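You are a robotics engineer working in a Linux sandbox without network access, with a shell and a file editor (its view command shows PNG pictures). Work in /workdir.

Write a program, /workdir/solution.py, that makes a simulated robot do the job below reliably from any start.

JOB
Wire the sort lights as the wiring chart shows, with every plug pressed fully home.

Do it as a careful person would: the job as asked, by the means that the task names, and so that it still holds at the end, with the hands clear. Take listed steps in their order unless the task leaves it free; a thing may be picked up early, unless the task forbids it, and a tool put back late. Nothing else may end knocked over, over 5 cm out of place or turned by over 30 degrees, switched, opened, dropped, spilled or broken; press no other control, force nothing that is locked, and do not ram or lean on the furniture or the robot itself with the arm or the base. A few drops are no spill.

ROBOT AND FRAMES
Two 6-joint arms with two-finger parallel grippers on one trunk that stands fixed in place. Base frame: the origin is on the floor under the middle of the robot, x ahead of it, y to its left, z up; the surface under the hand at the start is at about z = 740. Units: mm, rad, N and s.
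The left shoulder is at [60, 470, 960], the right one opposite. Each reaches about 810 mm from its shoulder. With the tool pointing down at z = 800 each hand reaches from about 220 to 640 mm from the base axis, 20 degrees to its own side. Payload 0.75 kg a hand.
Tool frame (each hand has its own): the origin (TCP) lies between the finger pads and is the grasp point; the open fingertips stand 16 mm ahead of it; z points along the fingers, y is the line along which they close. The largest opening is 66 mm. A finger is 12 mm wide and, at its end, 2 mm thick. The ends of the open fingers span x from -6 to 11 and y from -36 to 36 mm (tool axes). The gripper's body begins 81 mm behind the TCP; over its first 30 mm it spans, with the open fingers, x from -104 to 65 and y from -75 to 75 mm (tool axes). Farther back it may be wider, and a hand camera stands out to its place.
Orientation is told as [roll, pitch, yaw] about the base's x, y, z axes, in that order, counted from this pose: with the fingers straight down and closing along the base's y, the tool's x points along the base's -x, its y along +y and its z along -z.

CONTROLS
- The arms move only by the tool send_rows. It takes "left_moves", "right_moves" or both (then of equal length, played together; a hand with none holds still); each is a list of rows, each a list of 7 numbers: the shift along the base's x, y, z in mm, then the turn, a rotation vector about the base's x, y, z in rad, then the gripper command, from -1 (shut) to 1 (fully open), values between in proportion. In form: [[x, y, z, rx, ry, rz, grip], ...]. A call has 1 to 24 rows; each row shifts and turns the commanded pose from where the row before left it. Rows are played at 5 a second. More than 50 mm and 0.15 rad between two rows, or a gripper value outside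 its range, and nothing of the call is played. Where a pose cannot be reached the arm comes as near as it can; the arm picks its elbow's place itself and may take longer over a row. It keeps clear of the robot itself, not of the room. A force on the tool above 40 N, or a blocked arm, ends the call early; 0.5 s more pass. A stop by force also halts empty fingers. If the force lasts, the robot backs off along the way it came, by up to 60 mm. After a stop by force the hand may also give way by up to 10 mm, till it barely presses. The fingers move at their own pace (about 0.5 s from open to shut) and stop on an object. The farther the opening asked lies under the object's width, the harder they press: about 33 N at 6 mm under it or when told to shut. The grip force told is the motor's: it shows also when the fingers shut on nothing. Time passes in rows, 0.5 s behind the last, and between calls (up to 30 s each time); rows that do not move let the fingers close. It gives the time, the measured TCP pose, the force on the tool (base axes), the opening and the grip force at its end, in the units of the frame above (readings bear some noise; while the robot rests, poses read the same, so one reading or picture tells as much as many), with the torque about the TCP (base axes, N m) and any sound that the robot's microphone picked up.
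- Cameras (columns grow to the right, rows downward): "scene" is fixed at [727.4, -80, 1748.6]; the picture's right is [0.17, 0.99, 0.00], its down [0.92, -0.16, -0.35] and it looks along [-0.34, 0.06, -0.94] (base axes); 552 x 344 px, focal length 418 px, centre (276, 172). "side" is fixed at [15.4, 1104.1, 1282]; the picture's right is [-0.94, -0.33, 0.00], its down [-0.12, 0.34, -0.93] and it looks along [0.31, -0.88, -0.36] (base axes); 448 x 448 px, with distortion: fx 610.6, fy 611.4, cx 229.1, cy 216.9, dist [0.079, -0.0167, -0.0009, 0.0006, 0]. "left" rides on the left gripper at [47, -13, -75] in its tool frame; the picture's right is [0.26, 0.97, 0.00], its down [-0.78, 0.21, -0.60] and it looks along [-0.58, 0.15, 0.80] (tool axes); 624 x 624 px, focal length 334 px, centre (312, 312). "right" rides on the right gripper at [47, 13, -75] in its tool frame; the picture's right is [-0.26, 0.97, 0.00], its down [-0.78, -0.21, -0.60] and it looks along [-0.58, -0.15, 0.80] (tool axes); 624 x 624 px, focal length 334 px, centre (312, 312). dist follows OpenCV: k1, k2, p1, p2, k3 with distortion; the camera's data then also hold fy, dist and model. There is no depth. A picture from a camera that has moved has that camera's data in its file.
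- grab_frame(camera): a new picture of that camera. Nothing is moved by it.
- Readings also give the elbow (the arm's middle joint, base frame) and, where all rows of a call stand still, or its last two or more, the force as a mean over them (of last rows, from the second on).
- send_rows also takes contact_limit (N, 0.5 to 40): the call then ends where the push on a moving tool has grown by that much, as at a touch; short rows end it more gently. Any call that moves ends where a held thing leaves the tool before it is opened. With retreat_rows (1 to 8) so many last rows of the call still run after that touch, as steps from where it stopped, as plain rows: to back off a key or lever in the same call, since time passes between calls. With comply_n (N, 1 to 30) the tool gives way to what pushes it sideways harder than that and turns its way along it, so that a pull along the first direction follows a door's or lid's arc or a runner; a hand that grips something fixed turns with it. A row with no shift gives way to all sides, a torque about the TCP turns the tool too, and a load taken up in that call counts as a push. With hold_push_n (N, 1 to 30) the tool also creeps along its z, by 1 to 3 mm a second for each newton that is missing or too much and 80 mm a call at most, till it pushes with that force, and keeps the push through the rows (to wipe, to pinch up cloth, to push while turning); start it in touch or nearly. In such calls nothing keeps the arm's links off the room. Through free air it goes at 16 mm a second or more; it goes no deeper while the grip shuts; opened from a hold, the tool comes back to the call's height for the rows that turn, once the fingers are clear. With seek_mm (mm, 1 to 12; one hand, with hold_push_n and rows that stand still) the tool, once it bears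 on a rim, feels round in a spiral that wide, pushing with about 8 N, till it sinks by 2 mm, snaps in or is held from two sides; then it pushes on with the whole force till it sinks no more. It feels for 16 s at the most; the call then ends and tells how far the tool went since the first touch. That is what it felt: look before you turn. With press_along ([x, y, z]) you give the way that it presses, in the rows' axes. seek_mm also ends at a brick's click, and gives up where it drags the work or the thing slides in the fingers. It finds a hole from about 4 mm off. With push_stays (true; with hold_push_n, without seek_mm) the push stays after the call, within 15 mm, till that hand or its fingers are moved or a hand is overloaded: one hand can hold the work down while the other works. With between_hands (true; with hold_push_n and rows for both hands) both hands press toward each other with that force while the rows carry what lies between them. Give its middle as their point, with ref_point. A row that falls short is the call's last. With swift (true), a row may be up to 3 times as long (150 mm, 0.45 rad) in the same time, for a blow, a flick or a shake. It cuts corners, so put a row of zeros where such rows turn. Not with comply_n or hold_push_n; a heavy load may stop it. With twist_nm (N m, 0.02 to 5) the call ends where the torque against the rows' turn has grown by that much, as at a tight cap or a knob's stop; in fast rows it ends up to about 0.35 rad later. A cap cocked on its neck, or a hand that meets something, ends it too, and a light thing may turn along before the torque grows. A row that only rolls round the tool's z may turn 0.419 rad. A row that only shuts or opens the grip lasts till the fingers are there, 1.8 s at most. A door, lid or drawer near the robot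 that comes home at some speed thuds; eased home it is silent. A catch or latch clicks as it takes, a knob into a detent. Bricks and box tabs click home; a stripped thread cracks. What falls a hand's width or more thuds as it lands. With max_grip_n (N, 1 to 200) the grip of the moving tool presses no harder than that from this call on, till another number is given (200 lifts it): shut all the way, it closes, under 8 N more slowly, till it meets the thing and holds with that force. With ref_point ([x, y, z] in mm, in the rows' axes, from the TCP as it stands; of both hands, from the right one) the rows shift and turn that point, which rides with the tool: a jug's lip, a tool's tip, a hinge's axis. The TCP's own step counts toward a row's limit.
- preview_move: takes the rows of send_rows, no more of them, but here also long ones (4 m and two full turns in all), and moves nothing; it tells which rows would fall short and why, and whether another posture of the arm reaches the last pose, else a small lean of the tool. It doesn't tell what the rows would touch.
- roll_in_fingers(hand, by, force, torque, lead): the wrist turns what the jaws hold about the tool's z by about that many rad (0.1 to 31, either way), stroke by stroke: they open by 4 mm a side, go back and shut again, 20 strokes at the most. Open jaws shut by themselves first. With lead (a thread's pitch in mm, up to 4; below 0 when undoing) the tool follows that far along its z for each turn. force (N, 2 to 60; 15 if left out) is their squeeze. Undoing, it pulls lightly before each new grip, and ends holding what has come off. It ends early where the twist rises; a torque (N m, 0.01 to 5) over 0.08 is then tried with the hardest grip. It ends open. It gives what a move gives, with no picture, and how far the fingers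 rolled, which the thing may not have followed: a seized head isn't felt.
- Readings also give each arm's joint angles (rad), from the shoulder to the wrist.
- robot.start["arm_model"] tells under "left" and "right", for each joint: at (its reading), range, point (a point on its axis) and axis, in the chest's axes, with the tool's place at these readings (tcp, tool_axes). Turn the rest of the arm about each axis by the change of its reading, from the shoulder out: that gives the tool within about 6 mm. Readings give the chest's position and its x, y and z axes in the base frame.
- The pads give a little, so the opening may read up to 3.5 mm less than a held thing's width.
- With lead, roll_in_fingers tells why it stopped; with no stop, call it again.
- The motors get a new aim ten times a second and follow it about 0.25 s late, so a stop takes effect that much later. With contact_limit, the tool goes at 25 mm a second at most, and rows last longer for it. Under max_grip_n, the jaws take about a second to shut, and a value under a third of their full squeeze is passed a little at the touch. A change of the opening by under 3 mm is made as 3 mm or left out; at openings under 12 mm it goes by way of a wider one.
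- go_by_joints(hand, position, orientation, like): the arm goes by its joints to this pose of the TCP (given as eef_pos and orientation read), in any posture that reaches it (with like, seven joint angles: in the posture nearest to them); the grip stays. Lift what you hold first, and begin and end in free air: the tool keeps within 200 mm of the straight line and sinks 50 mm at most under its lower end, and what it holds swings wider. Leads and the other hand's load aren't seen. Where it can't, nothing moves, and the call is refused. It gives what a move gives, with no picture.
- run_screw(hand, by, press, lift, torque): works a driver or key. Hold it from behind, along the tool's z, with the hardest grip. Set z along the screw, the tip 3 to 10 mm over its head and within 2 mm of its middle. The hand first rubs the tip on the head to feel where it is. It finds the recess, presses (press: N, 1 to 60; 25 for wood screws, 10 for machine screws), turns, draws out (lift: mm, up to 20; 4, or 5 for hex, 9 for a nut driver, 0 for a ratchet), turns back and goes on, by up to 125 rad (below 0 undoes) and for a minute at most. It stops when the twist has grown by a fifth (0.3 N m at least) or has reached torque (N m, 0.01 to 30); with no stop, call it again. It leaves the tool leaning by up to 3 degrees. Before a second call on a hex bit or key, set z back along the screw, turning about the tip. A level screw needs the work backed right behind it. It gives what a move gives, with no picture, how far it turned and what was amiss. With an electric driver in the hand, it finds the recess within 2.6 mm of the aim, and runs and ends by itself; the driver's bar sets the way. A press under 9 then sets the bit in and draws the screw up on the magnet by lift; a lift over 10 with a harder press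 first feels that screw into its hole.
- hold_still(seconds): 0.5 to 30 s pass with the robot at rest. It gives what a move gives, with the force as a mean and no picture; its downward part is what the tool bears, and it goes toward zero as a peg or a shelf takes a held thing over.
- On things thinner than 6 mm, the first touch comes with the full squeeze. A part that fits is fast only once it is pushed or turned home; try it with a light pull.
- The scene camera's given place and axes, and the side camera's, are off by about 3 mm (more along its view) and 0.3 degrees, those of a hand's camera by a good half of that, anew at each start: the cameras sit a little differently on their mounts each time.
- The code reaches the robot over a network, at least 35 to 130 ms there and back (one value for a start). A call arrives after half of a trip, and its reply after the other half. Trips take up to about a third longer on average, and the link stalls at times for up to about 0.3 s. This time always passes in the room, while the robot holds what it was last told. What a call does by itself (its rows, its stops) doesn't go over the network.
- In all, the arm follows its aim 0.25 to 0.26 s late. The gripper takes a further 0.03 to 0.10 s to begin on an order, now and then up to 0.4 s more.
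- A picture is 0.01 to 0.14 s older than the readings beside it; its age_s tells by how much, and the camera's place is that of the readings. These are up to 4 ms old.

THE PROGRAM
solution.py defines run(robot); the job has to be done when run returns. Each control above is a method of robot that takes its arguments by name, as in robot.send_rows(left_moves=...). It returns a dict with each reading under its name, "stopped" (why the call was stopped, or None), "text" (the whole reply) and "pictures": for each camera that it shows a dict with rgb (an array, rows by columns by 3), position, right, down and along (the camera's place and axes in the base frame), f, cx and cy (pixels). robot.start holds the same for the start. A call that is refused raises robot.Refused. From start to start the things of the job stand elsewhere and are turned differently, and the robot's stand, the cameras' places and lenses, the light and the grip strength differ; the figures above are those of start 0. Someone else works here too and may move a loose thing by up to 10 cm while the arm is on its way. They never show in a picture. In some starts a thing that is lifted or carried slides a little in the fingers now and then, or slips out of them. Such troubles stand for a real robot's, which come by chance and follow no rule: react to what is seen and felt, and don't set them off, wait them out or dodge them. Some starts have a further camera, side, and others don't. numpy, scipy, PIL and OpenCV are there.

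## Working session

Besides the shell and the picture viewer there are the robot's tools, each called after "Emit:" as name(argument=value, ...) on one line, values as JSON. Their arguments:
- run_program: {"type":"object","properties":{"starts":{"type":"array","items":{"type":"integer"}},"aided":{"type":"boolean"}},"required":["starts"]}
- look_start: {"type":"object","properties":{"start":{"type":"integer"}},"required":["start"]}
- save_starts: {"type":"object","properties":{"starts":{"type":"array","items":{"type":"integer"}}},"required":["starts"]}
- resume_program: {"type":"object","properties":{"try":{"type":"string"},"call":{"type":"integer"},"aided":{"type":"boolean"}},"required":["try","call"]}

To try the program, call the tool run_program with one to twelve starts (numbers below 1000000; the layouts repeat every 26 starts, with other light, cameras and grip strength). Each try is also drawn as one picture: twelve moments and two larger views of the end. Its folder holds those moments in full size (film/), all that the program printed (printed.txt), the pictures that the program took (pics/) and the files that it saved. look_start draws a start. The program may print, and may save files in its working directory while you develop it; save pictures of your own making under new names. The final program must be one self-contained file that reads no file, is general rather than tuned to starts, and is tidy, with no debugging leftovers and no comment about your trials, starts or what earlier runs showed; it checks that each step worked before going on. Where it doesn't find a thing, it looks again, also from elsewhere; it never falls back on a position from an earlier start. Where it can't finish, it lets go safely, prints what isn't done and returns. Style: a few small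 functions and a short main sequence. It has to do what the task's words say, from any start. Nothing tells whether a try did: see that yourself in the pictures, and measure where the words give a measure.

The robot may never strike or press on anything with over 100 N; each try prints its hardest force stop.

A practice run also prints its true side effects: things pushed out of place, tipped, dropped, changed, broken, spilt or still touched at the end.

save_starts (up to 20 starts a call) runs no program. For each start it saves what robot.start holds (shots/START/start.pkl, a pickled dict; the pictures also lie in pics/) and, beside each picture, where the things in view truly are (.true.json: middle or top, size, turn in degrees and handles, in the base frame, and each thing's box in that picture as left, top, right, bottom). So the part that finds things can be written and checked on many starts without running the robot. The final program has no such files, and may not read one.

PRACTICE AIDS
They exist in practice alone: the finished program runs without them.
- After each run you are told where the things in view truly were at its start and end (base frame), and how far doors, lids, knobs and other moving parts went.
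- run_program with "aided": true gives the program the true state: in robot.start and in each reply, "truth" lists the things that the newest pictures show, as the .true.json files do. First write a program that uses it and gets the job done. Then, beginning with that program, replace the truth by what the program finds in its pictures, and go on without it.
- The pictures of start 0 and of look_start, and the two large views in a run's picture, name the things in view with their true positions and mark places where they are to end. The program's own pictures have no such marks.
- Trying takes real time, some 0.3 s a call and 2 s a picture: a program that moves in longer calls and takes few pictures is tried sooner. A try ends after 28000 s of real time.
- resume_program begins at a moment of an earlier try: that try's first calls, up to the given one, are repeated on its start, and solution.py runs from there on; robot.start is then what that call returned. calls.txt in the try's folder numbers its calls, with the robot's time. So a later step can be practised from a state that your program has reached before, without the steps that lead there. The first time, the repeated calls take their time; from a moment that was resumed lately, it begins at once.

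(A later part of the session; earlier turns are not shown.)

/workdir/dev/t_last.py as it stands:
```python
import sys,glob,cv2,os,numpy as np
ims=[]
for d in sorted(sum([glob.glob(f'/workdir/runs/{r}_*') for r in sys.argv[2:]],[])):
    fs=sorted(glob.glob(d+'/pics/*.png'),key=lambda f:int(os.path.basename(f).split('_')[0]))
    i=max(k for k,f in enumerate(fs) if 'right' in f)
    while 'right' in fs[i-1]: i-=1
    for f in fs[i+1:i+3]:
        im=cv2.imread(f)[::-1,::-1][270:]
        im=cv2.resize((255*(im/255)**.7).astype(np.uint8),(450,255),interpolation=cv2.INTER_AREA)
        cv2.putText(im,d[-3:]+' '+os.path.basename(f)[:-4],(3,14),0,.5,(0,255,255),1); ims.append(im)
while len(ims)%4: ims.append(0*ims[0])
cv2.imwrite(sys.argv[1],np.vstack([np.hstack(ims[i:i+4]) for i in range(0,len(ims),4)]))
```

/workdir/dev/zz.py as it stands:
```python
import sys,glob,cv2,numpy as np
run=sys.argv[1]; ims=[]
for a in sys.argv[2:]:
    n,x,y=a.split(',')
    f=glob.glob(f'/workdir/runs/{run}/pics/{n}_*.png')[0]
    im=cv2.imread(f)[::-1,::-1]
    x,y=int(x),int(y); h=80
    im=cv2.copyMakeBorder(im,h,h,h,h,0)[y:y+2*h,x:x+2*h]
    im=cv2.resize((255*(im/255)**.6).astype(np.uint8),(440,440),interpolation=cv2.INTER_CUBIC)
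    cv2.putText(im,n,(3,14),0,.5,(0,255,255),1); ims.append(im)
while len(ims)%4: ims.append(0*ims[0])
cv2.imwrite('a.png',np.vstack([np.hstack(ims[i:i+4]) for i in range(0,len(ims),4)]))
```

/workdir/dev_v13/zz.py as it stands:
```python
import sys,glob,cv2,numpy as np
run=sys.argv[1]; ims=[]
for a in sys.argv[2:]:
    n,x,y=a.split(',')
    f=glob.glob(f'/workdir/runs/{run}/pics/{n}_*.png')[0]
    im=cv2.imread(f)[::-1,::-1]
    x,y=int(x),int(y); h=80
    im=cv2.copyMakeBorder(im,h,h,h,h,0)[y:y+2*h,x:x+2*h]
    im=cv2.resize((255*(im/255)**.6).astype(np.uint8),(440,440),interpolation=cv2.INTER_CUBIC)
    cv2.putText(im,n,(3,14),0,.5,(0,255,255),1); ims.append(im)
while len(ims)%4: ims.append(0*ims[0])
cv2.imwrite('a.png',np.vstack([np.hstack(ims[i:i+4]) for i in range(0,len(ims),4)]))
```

View /workdir/dev/a.png

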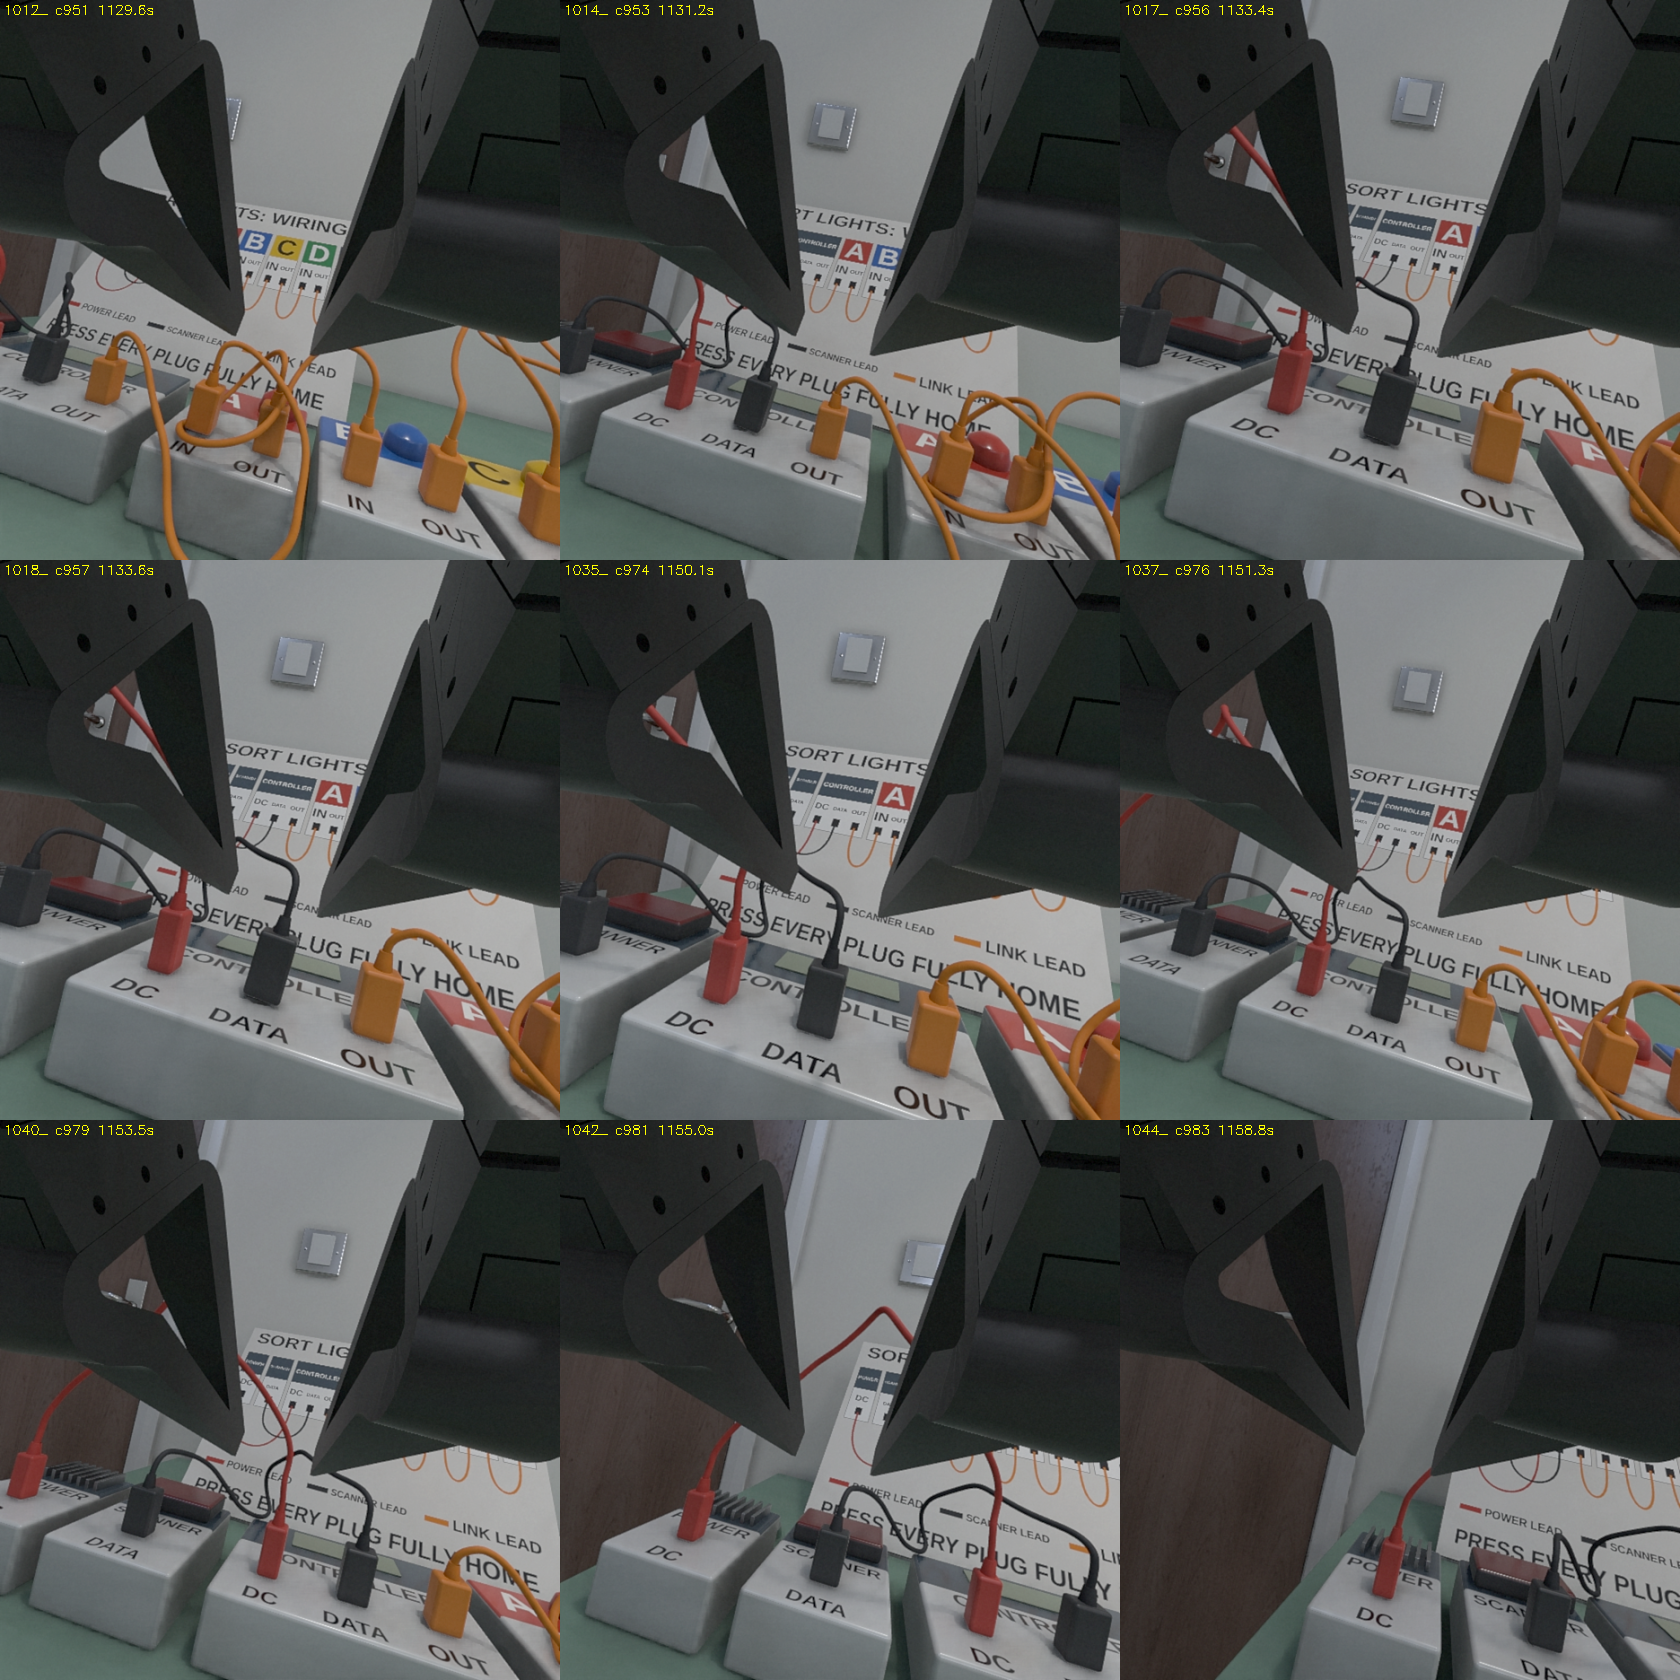

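```bash
cd /workdir/dev && python3 zz.py 074_start334 1012,230,470 1014,435,530 1037,545,570 1035,580,590
```

```text
(no output)
```

View /workdir/dev/a.png

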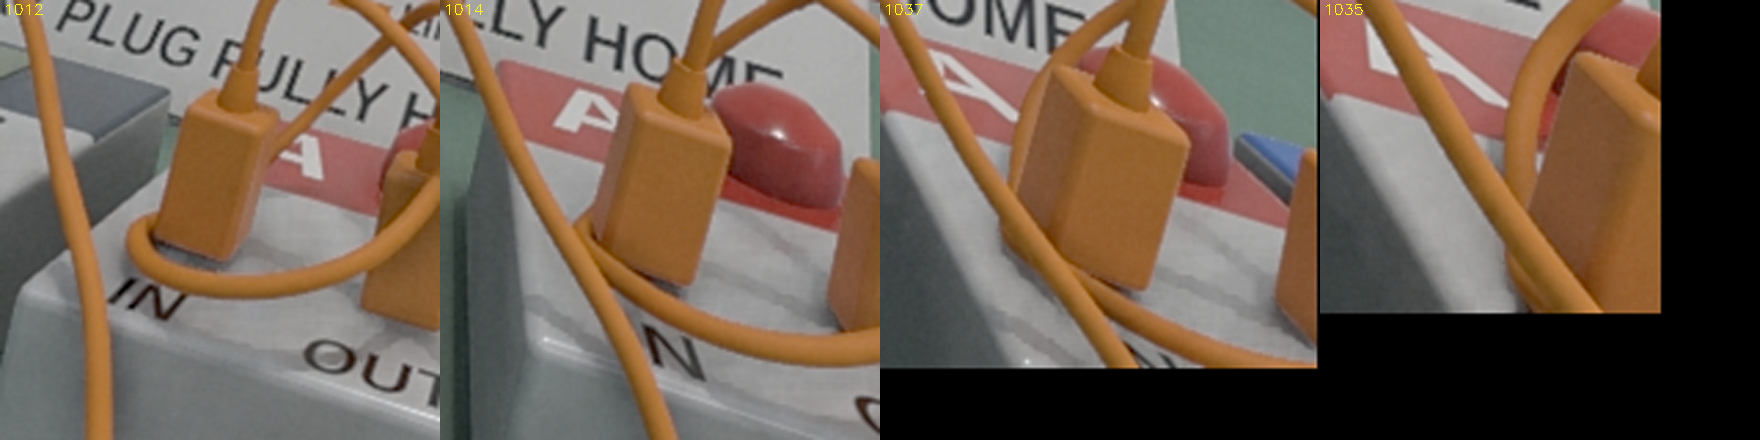

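```bash
cd /workdir && grep -n "^def \|^class \|    def " solution.py | sed -n 1,200p; grep -n -i "gap" solution.py; ls dev/*.py
```

```text
24:class Trouble(Exception):
28:class Lost(Trouble):
32:class Caught(Exception):
39:def rot(vector):
43:def turn_of(R):
47:def unit(vector):
51:def ramp(value, low, high):
56:def slopes(function, x, step):
73:def tool_axes(yaw=0.0, tilt=0.0, roll=0.0):
79:def shoulder(sign):
83:def parking_place(sign):
87:def forward(sign, q):
99:def inverse(sign, p, R):
115:class Arm:
118:    def __init__(self, robot, side):
124:    def take(self, reply):
132:    def hindrance(self, why):
137:    def forward(self, q):
141:    def pose(self):
145:    def distance_to(self, q):
148:    def postures(self, p, R):
152:    def solve(self, p, R, near):
155:    def straight(self, q, p, R, step=25.0):
166:    def swing(self, q, goal, hump=0.0):
179:    def jump(self, q):
193:    def bend_elbow(self):
202:    def send(self, rows, **options):
212:    def play(self, aims):
223:    def guess_aim(self):
227:    def follow(self, path):
238:    def travel(self, path):
252:    def line(self, p, R, step=20.0):
262:    def back_off(self, back, up):
270:    def creep(self, p, R):
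280:    def set_opening(self, opening):
284:    def nudge(self, point, goal, R):
296:    def settle(self, point, goal, R, within, tries=8):
305:    def push(self, point, force, aside=0 * X):
336:class View:
339:    def __init__(self, picture, side=None, opening=66.0):
351:    def project(self, points, change=None):
356:    def moved(self, change):
359:    def shows(self, points):
365:    def on_plane(self, pixels, z):
369:    def from_above(self, image, xs, ys, z):
376:def sample(image, pixels):
380:def blur(image, sigma):
384:def segment(a, b, normal, count):
389:def rectangle(middle, deep, wide, count):
395:def socket_outline(name):
403:def row_edges():
418:def features(rgb):
426:def match_row(view, xs, ys):
441:def locate_row(pictures):
451:def find_edges(view, image, pixels, normals, span, either_way=False):
464:def image_normals(view, points, normals, change):
473:def fit_row(view, points, normals, prior, change):
493:class Survey:
498:    def __init__(self, x, y):
503:    def errors(self, sign, state=None):
506:    def camera(self, state, sign, q, place, axes):
512:    def point(self, offset):
515:    def register(self, view, prior, filled):
533:    def update(self, view, sign, q, filled):
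535:        def relative(state):
564:class Plug:
567:    def __init__(self, kind, place, axes, score=0.0, view=None):
570:    def at(self, local):
573:    def moved(self, change):
579:    def carried(self, p, R):
582:    def middle(self):
585:    def tip(self):
588:    def level_axes(self):
591:    def lowest(self):
597:def same_place(a, b, within):
601:def apart_from(plugs, others, within=15):
606:def bench_colour(view, row):
614:def lead_mask(view, kind):
631:def trace_cord(view, plug):
648:def cord_behind(view, plug):
654:def plug_pattern(kind, angle, pitch):
668:def spot_plugs(view, kind, xs, ys):
684:def box_outline(view, plug, corners, radius):
699:def outline(view, plug):
701:    def unhidden(parts):
720:class Silhouette:
723:    def __init__(self, view, plug):
727:    def pixels(self, plug, sway):
732:    def search(self, plug, sway, span):
745:    def misfit(self, plug, sway):
749:def fit_plug(views, start, doubts):
754:    def misfit(x):
778:def fit_lying(views, seen):
780:    def doubts(plug):
794:def fit_near(view, expected, spread, starts):
796:    def doubts(plug):
817:def roomy(q):
822:def strain(q):
828:def detour(arm, a, b):
830:    def angle(A, B):
837:def route(arm, poses, start=None):
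839:    def onward(way, q, cost):
852:def patch(middle, deep, wide):
858:class Cell:
861:    def __init__(self, robot):
878:    def socket(self, name):
881:    def bench(self, before, y):
885:    def lying(self, kind, before, y, heading):
889:    def before_row(self, ys):
893:    def picture(self, arm):
901:    def clearance(self, p, R, arches=False):
910:    def way(self, arm, q, margin, hump=0, arches=False):
912:        def room(path):
919:    def move(self, arm, q):
925:    def park(self, arm):
931:    def go(self, arm, q):
938:    def viewpoints(self, arm, points, distance, wish):
952:    def look(self, points, distance, wish, arms):
963:    def look_for_plugs(self, points, distance, wish=-Z, arms=None):
965:        def in_sight(plug):
975:    def calibrate(self):
977:        def cost(option):
989:    def sweep(self):
1003:def measured(cell, seen):
1016:def fellows(cell, plug):
1021:def cord_end(cell, plug):
1031:def partner_of(cell, plug):
1033:    def mismatch(other):
1040:def find_lead(cell, kind, names):
1042:    def remoteness(plug):
1046:    def known():
1068:def in_disorder(cell):
1074:def find_free_end(cell, kind, name):
1076:    def merit(plug):
1110:def held_pose(kind, lean, by_faces=False):
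1117:def edgewise(held):
1122:def crooked(arm, held):
1127:def holds(arm):
1132:def tool_for(held, place, axes):
1138:def drawn_back(pose, back, up=0):
1144:def grasp_pose(plug, lean, skew, cant=0):
1152:def roll_of(plug):
1157:def cornerwise(plug, cant):
1162:def seated_pose(cell, name, turn):
1167:def free_room(plugs, places):
1173:def dragged(cell, landing, name, share):
1178:def landing_place(cell, first, second):
1180:    def merit(landing):
1190:def lifting(arm, held, pose, whole):
1202:def trailing(arm, start, end):
1210:def entries(cell, arm, held, names):
1220:def plan_carry(cell, arm, held, pose, names, start=None):
1222:    def way(between):
1226:    def way_with_cord_at(side):
1241:def crowding(plug):
1249:def grasps(cell, plug, arm, cant=0):
1263:def plan_grasp(cell, plugs, names):
1280:def found_again(view, plug):
1291:def hemmed_in(cell, plug):
1299:def come_near(cell, grasp, names):
1301:    def cost(other):
1327:def descend(arm, p, R):
1341:def pick(cell, grasp, names):
1362:def resting_places(cell, kind, names, anchor, y, far):
1364:    def takes(arm, pose):
1385:def resting_poses(cell, held, plug):
1398:def stretching(cell, anchor, plug, p, R):
1405:def plan_rest(cell, arm, held, names, anchor, origin):
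1425:def lay_down(cell, arm, held, names, anchor, origin):
1451:def held_in_view(arm, view, held):
1453:    def fit(spread, aheads, pitches):
1465:def socket_in_view(cell, view, name, turn=0):
1474:def depth_in(arm, held, socket):
1479:def probe(arm, held, socket, goal, R):
1497:def insert(cell, arm, held, name, turn):
1520:def let_go(arm, kind):
1528:def standing(cell, view, name):
1538:def standing_from_afar(cell, name):
1543:def press_back(arm, plug, gap, R):
1545:    def height():
1549:    def press(force, aside=0 * X):
1573:def still_standing(cell, view, name):
1585:def press_home(cell, arm, name):
1601:def draw_free(cell, arm):
1612:def seat(cell, arm, held, names, anchor):
1640:def come_before(cell, name, distance):
1654:def wipe_clear(cell, name):
1656:    def easy(axes):
1669:def pull_out(cell, arm, held, name, p, R):
1700:def progress(cell, names):
1706:def plug_in(cell, kind, names, anchor):
1717:def unplug(cell, name):
1727:def plug_anew(cell, name):
1732:def press_again(cell, name, gap):
1739:def stays_home(cell, name):
1748:def take_aside(cell, name):
1758:def work_free(cell, arm):
1775:def recover(cell, task, trouble):
1789:def take_stock(cell):
1803:def survey_bench(cell):
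1445:HOME_GAP = 0.45  # the most that may be seen between a plug's body and its unit
1446:PINCH_GAP = 0.7  # from this gap on, a cord may lie between them
1543:def press_back(arm, plug, gap, R):
1547:        return (p + A @ FINGER_CORNER - back)[2] + gap
1574:    """The plug in a socket and its gap; a socket that looks empty from farther away too is noted as such."""
1576:    plug, gap = standing(cell, view, name)
1578:        return plug, gap
1587:    (plug, gap), R = still_standing(cell, cell.picture(arm), name), arm.pose()[1]
1590:            press_back(arm, plug, gap, R)
1595:        plug, gap = still_standing(cell, cell.picture(arm), name)
1596:        if arm.snapped and gap < HOME_GAP + 0.7 * presses:
1732:def press_again(cell, name, gap):
1733:    """Go back to a plug that was seen with this gap, and press it home."""
1735:    arm.snapped = cell.seated[name] and min(gap, standing(cell, cell.picture(arm), name)[1]) < 2.5
1740:    """Whether a plug has been pressed home, and shows no gap from afar either."""
1741:    plug, gap = standing_from_afar(cell, name)
1742:    if plug and gap > PINCH_GAP:
1743:        print(f'{name}: the plug still shows a gap of {gap:.1f} mm')
1793:        plug, gap = standing_from_afar(cell, name)
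1796:            press_again(cell, name, gap)
1837:def see_to(cell, name, gap):
1842:    press_again(cell, name, gap)
1859:            plug, gap = standing(cell, view, name)
1860:            if gap > HOME_GAP or plug.score < 0.42 or name not in cell.home:
1861:                see_to(cell, name, gap)
dev/base.py
dev/build.py
dev/c0.py
dev/cal0.py
dev/cal1.py
dev/dev_err.py
dev/devlog.py
dev/e1.py
dev/e2.py
dev/e3.py
dev/ed.py
dev/exp.py
dev/k.py
dev/kin.py
dev/mont.py
dev/ortho.py
dev/p.py
dev/plot.py
dev/pm.py
dev/replay.py
dev/rowfit0.py
dev/st2.py
dev/st3.py
dev/st4.py
dev/st5.py
dev/st6.py
dev/st7.py
dev/st8.py
dev/t_c.py
dev/t_cal.py
dev/t_chart.py
dev/t_col.py
dev/t_cr.py
dev/t_crop.py
dev/t_dep.py
dev/t_df.py
dev/t_ends.py
dev/t_fill.py
dev/t_first.py
dev/t_flip.py
dev/t_g.py
dev/t_g2.py
dev/t_g3.py
dev/t_g4.py
dev/t_g5.py
dev/t_gap.py
dev/t_h.py
dev/t_h2.py
dev/t_held.py
dev/t_hp.py
dev/t_keep.py
dev/t_land.py
dev/t_land2.py
dev/t_last.py
dev/t_lay.py
dev/t_len.py
dev/t_m.py
dev/t_mer.py
dev/t_near.py
dev/t_near2.py
dev/t_ov.py
dev/t_pb.py
dev/t_pr.py
dev/t_q.py
dev/t_reach.py
dev/t_rec.py
dev/t_reg.py
dev/t_rest.py
dev/t_rev.py
dev/t_row.py
dev/t_sc.py
dev/t_sc2.py
dev/t_smoke.py
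dev/t_spot.py
dev/t_spot2.py
dev/t_stand.py
dev/t_v.py
dev/t_z.py
dev/v.py
dev/w_arm.py
dev/w_cell.py
dev/w_eye.py
dev/w_job.py
dev/w_plug.py
dev/zz.py
```

```bash
cd /workdir && sed -n 1440,1600p solution.py; sed -n 1715,1896p solution.py; cat dev/t_gap.py; cat dev/replay.py
```

```text
# ---------------------------------------------------------------------------------------------------------------------
# Seating a plug

FINGER_CORNER = np.array([10.0, 0.0, 16.0])  # in tool axes; it presses on a plug's back
HOME_GAP = 0.45  # the most that may be seen between a plug's body and its unit
PINCH_GAP = 0.7  # from this gap on, a cord may lie between them
PROBES = (  # where the tip is set down, ahead of and aside from the socket as seen, after each new picture
    ((0, 0), (-2, 0), (2, 0)), ((-1, 1.6), (1, -1.6), (-4, 0), (4, 0)), ((-1, -1.6), (1, 1.6), (0, 0), (-6, 0), (6, 0)))


def held_in_view(arm, view, held):
    """Measure the plug in the fingers, where it may have slid or turned."""
    def fit(spread, aheads, pitches):
        starts = [np.array([ahead, 0, 0, 0, pitch, 0])[order] for ahead in aheads for pitch in pitches]
        return fit_near(view, held.carried(p, R), np.array(spread)[order], starts)

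    (p, R), order = arm.pose(), [0, 2, 1, 3, 5, 4] if edgewise(held) else [0, 1, 2, 3, 4, 5]
    found = fit([3, 1.5, 3, 0.02, 0.08, 0.02], [0], [-0.08, 0, 0.08])
    if found.score < 0.38:
        slid = fit([8, 1.5, 5, 0.03, 0.4, 0.03], [-7, 0, 7], [-0.35, 0, 0.35])
        found = slid if slid.score > found.score + 0.09 else found
    return found.carried(-R.T @ p, R.T)


def socket_in_view(cell, view, name, turn=0):
    """Place of the socket and axes for its plug, as this picture shows them."""
    place, axes = seated_pose(cell, name, turn)
    if view.change is None:
        return place, axes
    seen_from, back = view.place + view.change[:3], rot(-view.change[3:])
    return view.place + back @ (place - seen_from), back @ axes


def depth_in(arm, held, socket):
    """How far the held plug's tip has sunk under the socket's mouth."""
    return socket[2] - held.carried(*arm.pose()).tip()[2]


def probe(arm, held, socket, goal, R):
    """Set the tip down at the goal and press; tells whether the plug has gone in."""
    tip, length = held.tip(), SHELL[held.kind][0]
    arm.line(goal + 10 * Z - R @ tip, R, 6)
    arm.line(goal + 4 * Z - R @ tip, R, 3)
    arm.settle(tip, goal + 2 * Z, R, 0.7)
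    arm.nudge(tip, goal - 2 * Z, R)
    for force, least in ((6, -3), (11, 0.14 * length), (14, 0.25 * length), (17, 0.35 * length), (19, 0)):
        arm.push(tip, force)
        depth = depth_in(arm, held, socket)
        if arm.snapped or depth > 0.7 * length:
            break
        if depth < least:
            arm.push(tip, 0)
            return False
    return True


def insert(cell, arm, held, name, turn):
    """From above the socket: line the plug up and feel it into the hole."""
    arm.snapped, cell.in_doubt = False, name
    for offsets in PROBES:
        view = cell.picture(arm)
        held = held_in_view(arm, view, held)
        socket, axes = socket_in_view(cell, view, name, turn)
        home, R = tool_for(held, socket, axes)
        if held.score < 0.2 or cell.clearance(home, R) < 0:
            raise Trouble('the plug sits badly in the fingers')
        ahead = unit(R[:, 2] * (X + Y))
        try:
            for forth, aside in offsets:
                if probe(arm, held, socket, socket + forth * ahead + aside * np.cross(Z, ahead), R):
                    return
            arm.line(home + (HOVER + SHELL[held.kind][0]) * Z, R, 8)
        except Trouble:
            if not holds(arm) or depth_in(arm, held, socket) < 2:
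                raise
            return  # the plug sticks in the hole
    raise Trouble(f'the plug does not find the socket {name}')


def let_go(arm, kind):
    """Ease off, open the fingers a little and draw them back."""
    if arm.aim is not None:
        arm.push(0 * Z, 0)
    arm.set_opening(BODY[kind][1] + 13)
    arm.back_off(50, 14)


def standing(cell, view, name):
    """The plug that stands in a socket and how high it is above home; None if there is none."""
    kind, (socket, axes) = KINDS[name], socket_in_view(cell, view, name)
    plug = fit_near(view, Plug(kind, socket + 2 * Z, axes), np.array([6, 0.8, 0.6, 0.05, 0.05, 0.03]),
                    [(sink, 0, 0, 0, 0, 0) for sink in (2, -2, -6)])
    filled = sample(lead_mask(view, kind), view.project(plug.middle() + CORNERS * [4, 3, 9])).mean()
    plug.place[2] = max(plug.place[2], socket[2])
    return (plug, plug.place[2] - socket[2]) if filled + plug.score > 0.85 else (None, np.inf)


def standing_from_afar(cell, name):
    """The same, in a new picture from farther before the socket."""
    return standing(cell, cell.picture(come_before(cell, name, 100)[0]), name)


def press_back(arm, plug, gap, R):
    """Push on a standing plug's back with a fingertip on either side of its cord, and rock it till it snaps."""
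    def height():
        p, A = arm.pose()
        return (p + A @ FINGER_CORNER - back)[2] + gap

    def press(force, aside=0 * X):
        if height() < -5:
            raise Trouble('the fingers have slid off the plug')
        arm.push(FINGER_CORNER, force, aside)

    back = plug.at(-BODY[plug.kind][0] * X)
    arm.line(back + 9 * Z - R @ (FINGER_CORNER + 25 * Z), R, 12)
    arm.line(back + 9 * Z - R @ FINGER_CORNER, R, 8)
    arm.settle(FINGER_CORNER, back + 6 * Z, R, 1.3, 3)
    arm.set_opening(8)
    arm.settle(FINGER_CORNER, back + 3 * Z, R, 0.9, 4)
    arm.nudge(FINGER_CORNER, back - Z, R)
    for force in (7, 13, 18, 22, 24, 26, 28, 30, 31):
        before = height()
        press(force)
        if (arm.snapped and force > 22 or arm.force > 32) and before - height() < 0.4:
            break
    for size, way in itertools.product((6, 10), (Y, -Y, X, -X)):
        snapped = arm.snapped
        press(force - 2 * (arm.force > 32), size * way * (not snapped))
        if snapped:
            return


def still_standing(cell, view, name):
    """The plug in a socket and its gap; a socket that looks empty from farther away too is noted as such."""
    cell.home.discard(name)
    plug, gap = standing(cell, view, name)
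    if plug:
        return plug, gap
    if standing_from_afar(cell, name)[0]:
        raise Trouble(f'the plug in {name} is hidden from near by')
    del cell.seated[name]
    raise Trouble(f'the plug has not stayed in {name}')


def press_home(cell, arm, name):
    """With the open hand just before a socket: press its plug till it has been heard to snap and is seen to be home."""
    (plug, gap), R = still_standing(cell, cell.picture(arm), name), arm.pose()[1]
    for presses in range(1, 5):
        try:
            press_back(arm, plug, gap, R)
        except Trouble as trouble:
            print(f'pressing in {name}: {trouble}')
        cell.seated[name] = arm.snapped
        let_go(arm, plug.kind)
        plug, gap = still_standing(cell, cell.picture(arm), name)
        if arm.snapped and gap < HOME_GAP + 0.7 * presses:
            cell.home.add(name)
            return




def unplug(cell, name):
    """Pull a seated plug out; gives the arm, the plug in its fingers, and the progress of its lead."""
    arm, turn = come_before(cell, name, 50)
    view, held = cell.picture(arm), held_pose(KINDS[name], 56)
    still_standing(cell, view, name)
    pull_out(cell, arm, held, name, *tool_for(held, *socket_in_view(cell, view, name, turn)))
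    cell.untouched = list(cell.loose)
    return arm, held, *progress(cell, LEADS[name])


def plug_anew(cell, name):
    """Pull a seated plug out and seat it again; that also lays its lead's other plug afresh, if this is loose."""
    seat(cell, *unplug(cell, name))


def press_again(cell, name, gap):
    """Go back to a plug that was seen with this gap, and press it home."""
    arm, _ = come_before(cell, name, 50)
    arm.snapped = cell.seated[name] and min(gap, standing(cell, cell.picture(arm), name)[1]) < 2.5
    press_home(cell, arm, name)


def stays_home(cell, name):
    """Whether a plug has been pressed home, and shows no gap from afar either."""
    plug, gap = standing_from_afar(cell, name)
    if plug and gap > PINCH_GAP:
        print(f'{name}: the plug still shows a gap of {gap:.1f} mm')
        cell.home.discard(name)
    return name in cell.home


def take_aside(cell, name):
    """A cord may lie under a plug that will not go home: lay the plug on the bench, and wipe its socket clear."""
    try:
        arm, *holding = unplug(cell, name)
        lay_down(cell, arm, *holding, arm.pose())
        wipe_clear(cell, name)
    except MISHAPS as trouble:
        recover(cell, name, trouble)


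def work_free(cell, arm):
    """Lift a hand gently. While a cord holds it back: give the cord slack, turn the hand another way, and try again."""
    arm.bend_elbow()
    p, R = arm.pose()
    loops = [np.mean([cell.socket(name)[1] for name in names]) for _, *names in CHART if not progress(cell, names)[0]]
    toward = np.clip(min((y - p[1] for y in loops), key=abs, default=0), -100, 100)
    slack, heading = cell.bench(75, p[1] + toward) + 85 * Z, np.degrees(np.arctan2(-R[0, 1], R[1, 1]))
    for yaw, tilt in ((0, 0), (70, 0), (0, 30), (-70, 0), (0, -30), (90, 30), (0, 0), (-90, 30), (0, 0)):
        p, R = arm.pose()
        if arm.creep(p + (parking_place(arm.sign) - p) * [0.3, 0.3, 1], R):
            arm.hindered = False
            return
        arm.creep((arm.pose()[0] + slack) / 2, R)
        arm.creep(slack, tool_axes(heading + yaw, tilt))
    raise Caught(f'something holds the {arm.side} hand fast')


def recover(cell, task, trouble):
    """Say what went wrong, open the hand that was at work and lift it clear."""
    print(f'{task}: {trouble}')
    for arm in cell.busy:
        try:
            arm.set_opening(max(arm.opening, 32))
            if arm.pose()[0][2] < 900:
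                arm.back_off(35, 40)
        except Trouble as further:
            print(f'lifting the {arm.side} hand: {further}')
        if arm.hindered:
            work_free(cell, arm)


def take_stock(cell):
    """Look whether a socket that was worked at in vain holds a plug all the same, and press that home."""
    name, cell.in_doubt = cell.in_doubt, None
    try:
        plug, gap = standing_from_afar(cell, name)
        if plug:
            cell.seated[name] = False
            press_again(cell, name, gap)
            if name not in cell.home:
                plug_anew(cell, name)
    except MISHAPS as trouble:
        recover(cell, name, trouble)


def survey_bench(cell):
    """Learn the errors of the arms, and where the leads lie."""
    for step in (cell.calibrate, cell.sweep):
        for _ in range(3):
            try:
                step()
                break
            except MISHAPS as trouble:
                recover(cell, 'looking over the bench', trouble)


def connect(cell, kind, names):
    """Put the two plugs of one lead into these sockets."""
    failures = 0
    for _ in range(24):
        if cell.in_doubt:
            take_stock(cell)
        waiting, anchor = progress(cell, names)
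        if not waiting:
            return
        try:
            if anchor and failures >= 7:
                failures = 0
                plug_anew(cell, anchor)
            else:
                plug_in(cell, kind, waiting, anchor)
            failures = 0
        except MISHAPS as trouble:
            failures += 7 if isinstance(trouble, Lost) else 1
            recover(cell, ' - '.join(names), trouble)
            if isinstance(trouble, Lost) and not anchor:
                return


def see_to(cell, name, gap):
    """Press a doubtful plug again; if that does not bring it home, plug it in anew.

    A link plug is not taken aside for that, since its cord may be hooked round those of its neighbours.
    """
    press_again(cell, name, gap)
    if KINDS[name] != 'link' and not stays_home(cell, name):
        take_aside(cell, name)
        connect(cell, KINDS[name], LEADS[name])
        stays_home(cell, name)
    elif name not in cell.home:
        plug_anew(cell, name)


def check_row(cell):
    """Look along the seated plugs, and see to those that are not home."""
    view, faced = None, np.inf
    for name in sorted(cell.seated, key=SOCKETS.get):
        box = cell.socket(name) + 15 * Z + CORNERS * [7, 9, 15]
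        try:
            if abs(SOCKETS[name] - faced) > 60 or sample(view.free, view.project(box)).min() < 1:
                view, faced = cell.picture(come_before(cell, name, 100)[0]), SOCKETS[name]
            plug, gap = standing(cell, view, name)
            if gap > HOME_GAP or plug.score < 0.42 or name not in cell.home:
                see_to(cell, name, gap)
        except MISHAPS as trouble:
            recover(cell, name, trouble)


def wire(cell):
    """Connect all leads, and go over them again while a plug is not home."""
    for _ in range(3):
        for kind, *names in CHART:
            connect(cell, kind, names)
        check_row(cell)
        if len(cell.home) == len(SOCKETS):
            return


def finish(cell):
    """Take both hands clear, and say what is not done."""
    for arm in cell.arms:
        try:
            if arm.hindered:
                work_free(cell, arm)
            cell.park(arm)
        except (Trouble, Caught) as trouble:
            print(f'parking the {arm.side} arm: {trouble}')
    missing = ', '.join(name for name in SOCKETS if name not in cell.home)
    print(f'Not done: no plug is home in {missing}.' if missing else 'All leads are wired and their plugs are home.')


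def run(robot):
    cell = Cell(robot)
    try:
        survey_bench(cell)
        wire(cell)
    except Caught as trouble:
        print(f'The job is left: {trouble}.')
    finish(cell)
import glob,re,numpy as np
allg=[]
for f in sorted(glob.glob('/workdir/runs/0[3-9]*/log.txt')):
    if int(f.split('/')[3][:3])<36: continue
    last={}; k=0; L=open(f).read().split('\n')
    if any('RESUMED' in l for l in L[:3]): continue
    for l in L:
        m=re.match(r'KEEP (\d+) stand',l)
        if m: k=int(m[1])
        m=re.match(r'standing ([A-Z ]+) ([\d.-]+) ([\d.-]+) \[(.*?)\] \[(.*?)\]',l)
        if m: last.setdefault(m[1],[]).append((k,float(m[4].split()[2]),[float(x) for x in m[5].split()]))
    allg+=[v[-1][1] for v in last.values()]
    bad={n:[(a,b) for a,b,c in v[1:]]+[v[-1][2]] for n,v in last.items() if len(v)>1 and (v[-1][1]>0.45 or np.hypot(*v[-1][2][1:])>2.5)}
    print(f.split('/')[3],len(last),bad)
print(np.percentile(allg,[1,10,50,90,95,98,99]),len(allg))
import sys,pickle,importlib.util,numpy as np,glob,time
sys.path.insert(0,'/workdir/dev'); import devlog
def load(p):
    f=open(p,'rb')
    while True:
        try: yield pickle.load(f)
        except EOFError: return
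class R:
    class Refused(Exception): pass
    def __init__(s,p): s.it=load(p); s.start=next(s.it)[2]; s.n=0; s.worst=0
    def __getattr__(s,k):
        def f(**kw):
            name,old,r=next(s.it); s.n+=1
            assert name==k and set(old)==set(kw),(s.n,name,k)
            for a in kw:
                if isinstance(kw[a],str): assert kw[a]==old[a],(s.n,kw,old)
                else:
                    assert np.shape(kw[a])==np.shape(old[a]),(s.n,kw,old)
                    d=np.abs(np.array(kw[a])-old[a]).max(); s.worst=max(s.worst,d); assert d<0.3,(s.n,d,kw,old)
            if isinstance(r,str): raise s.Refused(r)
            return r
        return f
spec=importlib.util.spec_from_file_location('m',sys.argv[1]); m=importlib.util.module_from_spec(spec); spec.loader.exec_module(m)
r=R(glob.glob(f'/workdir/runs/{sys.argv[2]}*/record.pkl')[0]); np.random.seed(1); t=time.time()
try: m.run(r)
finally: print('calls',r.n,'worst',r.worst,'left',len(list(r.it)),'cpu',time.time()-t)
```

Emit:
run_program(starts=[344,345])

```text
start 344: the program ran to its end; ended at 949 s after 801 calls; force stops 0; side effects: none; picture: runs/075_start344/film.png
truly, at the start (base frame, mm): power lead middle [307.0, 336.0, 743.0]; power plug middle [410.0, 358.0, 746.0], turned -92.0 degrees; power plug middle [409.0, 306.0, 746.0], turned -92.0 degrees; scanner lead middle [249.0, 160.0, 743.0]; scanner plug middle [351.0, 135.0, 746.0], turned -118.0 degrees; scanner plug middle [327.0, 89.0, 746.0], turned -118.0 degrees; link lead middle [310.0, 415.0, 743.0]; link plug middle [394.0, 482.0, 747.0], turned -65.0 degrees; link plug middle [416.0, 435.0, 747.0], turned -65.0 degrees; link lead middle [265.0, 220.0, 745.0]; link plug middle [367.0, 257.0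, 747.0], turned -83.0 degrees; link plug middle [371.0, 205.0, 747.0], turned -83.0 degrees; link lead middle [279.0, -14.0, 743.0]; link plug middle [380.0, 23.0, 747.0], turned -84.0 degrees; link plug middle [386.0, -29.0, 747.0], turned -83.0 degrees; link lead middle [306.0, -175.0, 743.0]
truly, at the end (base frame, mm): power lead middle [499.0, 357.0, 813.0]; power plug middle [505.0, 470.0, 796.0], turned 179.0 degrees; power plug middle [505.0, 292.0, 796.0], turned 89.0 degrees; scanner lead middle [547.0, 317.0, 876.0]; scanner plug middle [505.0, 242.0, 797.0], turned 90.0 degrees; scanner plug middle [505.0, 380.0, 797.0], turned 90.0 degrees; link lead middle [486.0, 113.0, 805.0]; link plug middle [504.0, 192.0, 794.0], turned 90.0 degrees; link plug middle [505.0, 122.0, 794.0], turned 90.0 degrees; link lead middle [560.0, 54.0, 838.0]; link plug middle [505.0, 79.0, 794.0], turned 91.0 degrees; link plug middle [505.0, 24.0, 794.0], turned 90.0 degrees; link lead middle [521.0, 0.0, 825.0]; link plug middle [505.0, -74.0, 794.0], turned -90.0 degrees; link plug middle [505.0, -20.0, 794.0], turned 90.0 degrees; link lead middle [506.0, -88.0, 833.0]
All leads are wired and their plugs are home.

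start 345: the program ran to its end; ended at 1040 s after 846 calls; force stops 0; side effects: none; picture: runs/075_start345/film.png
truly, at the start (base frame, mm): power lead middle [327.0, 93.0, 743.0]; power plug middle [385.0, 161.0, 746.0], turned -69.0 degrees; power plug middle [442.0, 128.0, 746.0], turned -64.0 degrees; scanner lead middle [297.0, -39.0, 743.0]; scanner plug middle [398.0, -12.0, 746.0], turned -89.0 degrees; scanner plug middle [399.0, -64.0, 746.0], turned -89.0 degrees; link lead middle [293.0, 311.0, 743.0]; link plug middle [400.0, 301.0, 747.0], turned -109.0 degrees; link plug middle [383.0, 252.0, 747.0], turned -109.0 degrees; link lead middle [347.0, 89.0, 747.0]; link plug middle [457.0, 84.0, 748.0], turned -106.0 degrees; link plug middle [437.0, 32.0, 747.0], turned -104.0 degrees; link lead middle [327.0, -156.0, 743.0]; link plug middle [432.0, -132.0, 747.0], turned -91.0 degrees; link plug middle [431.0, -184.0, 747.0], turned -91.0 degrees; link lead middle [282.0, -237.0, 743.0]
truly, at the end (base frame, mm): power lead middle [550.0, 211.0, 810.0]; power plug middle [555.0, 142.0, 796.0], turned 88.0 degrees; power plug middle [556.0, 320.0, 797.0], turned 0.0 degrees; scanner lead middle [561.0, 155.0, 870.0]; scanner plug middle [555.0, 92.0, 797.0], turned 88.0 degrees; scanner plug middle [555.0, 230.0, 797.0], turned -89.0 degrees; link lead middle [548.0, 4.0, 797.0]; link plug middle [555.0, -28.0, 793.0], turned -90.0 degrees; link plug middle [555.0, 42.0, 794.0], turned 89.0 degrees; link lead middle [539.0, -82.0, 797.0]; link plug middle [554.0, -126.0, 794.0], turned -90.0 degrees; link plug middle [555.0, -72.0, 794.0], turned 90.0 degrees; link lead middle [609.0, -198.0, 811.0]; link plug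 middle [555.0, -224.0, 794.0], turned -90.0 degrees; link plug middle [555.0, -170.0, 794.0], turned 90.0 degrees; link lead middle [586.0, -251.0, 852.0]
A OUT - B IN: this hand cannot bring the plug to its socket as it holds it
SCANNER DATA - CONTROLLER DATA: this hand cannot bring the plug to its socket as it holds it
All leads are wired and their plugs are home.
```

```bash
cd /workdir/dev && python3 t_last.py a.png 075; cd /workdir && cmp solution.py runs/075_start344/solution.py && cmp solution.py runs/073_start320/solution.py && echo same; grep -n "open(\|truth\|imwrite\|pickle\|DEV" solution.py; sed -n 1,22p solution.py
```

```text
same
"""Wire the sort lights: put the seven leads into the sockets that the chart names, and press every plug home.

The arms are soft and their readings are off, so the program first learns their errors from pictures of the row of
units, and refines them with every later picture. For each socket it then finds a plug by its colour and outline,
takes it by its sides, measures it in the fingers, feels it into the hole and presses on its back till it snaps.
At the end it looks at every plug again. Units are mm, rad and N, unless degrees are named.
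"""
import contextlib
import copy
import itertools
from collections import namedtuple
from operator import attrgetter, itemgetter

import cv2
import numpy as np
from scipy.ndimage import map_coordinates
from scipy.spatial.transform import Rotation

X, Y, Z = np.eye(3)
CORNERS = np.array(list(itertools.product((-1, 1), repeat=3)), float)
COST, SCORE = itemgetter(0), attrgetter('score')
```

View /workdir/dev/a.png

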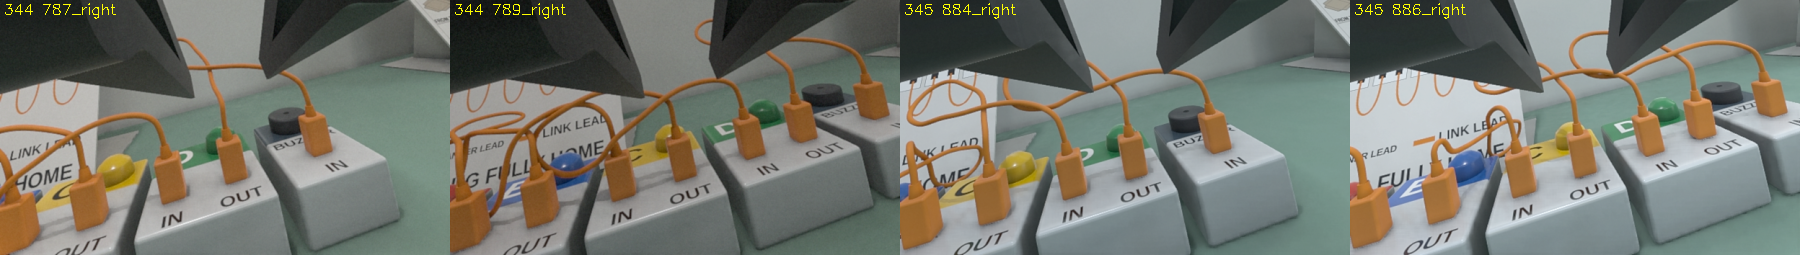

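View /workdir/runs/075_start345/film.png

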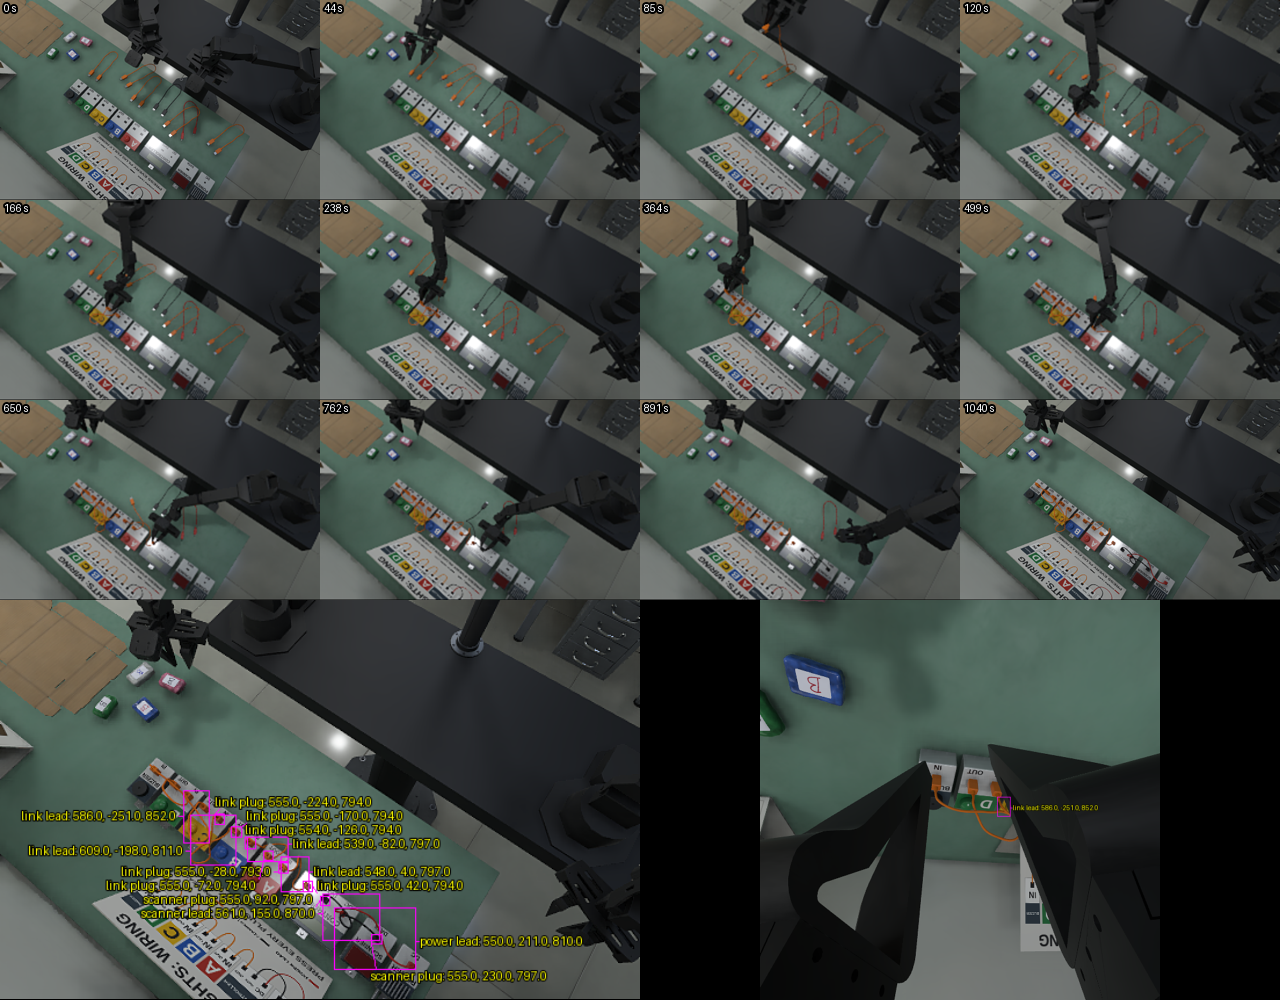

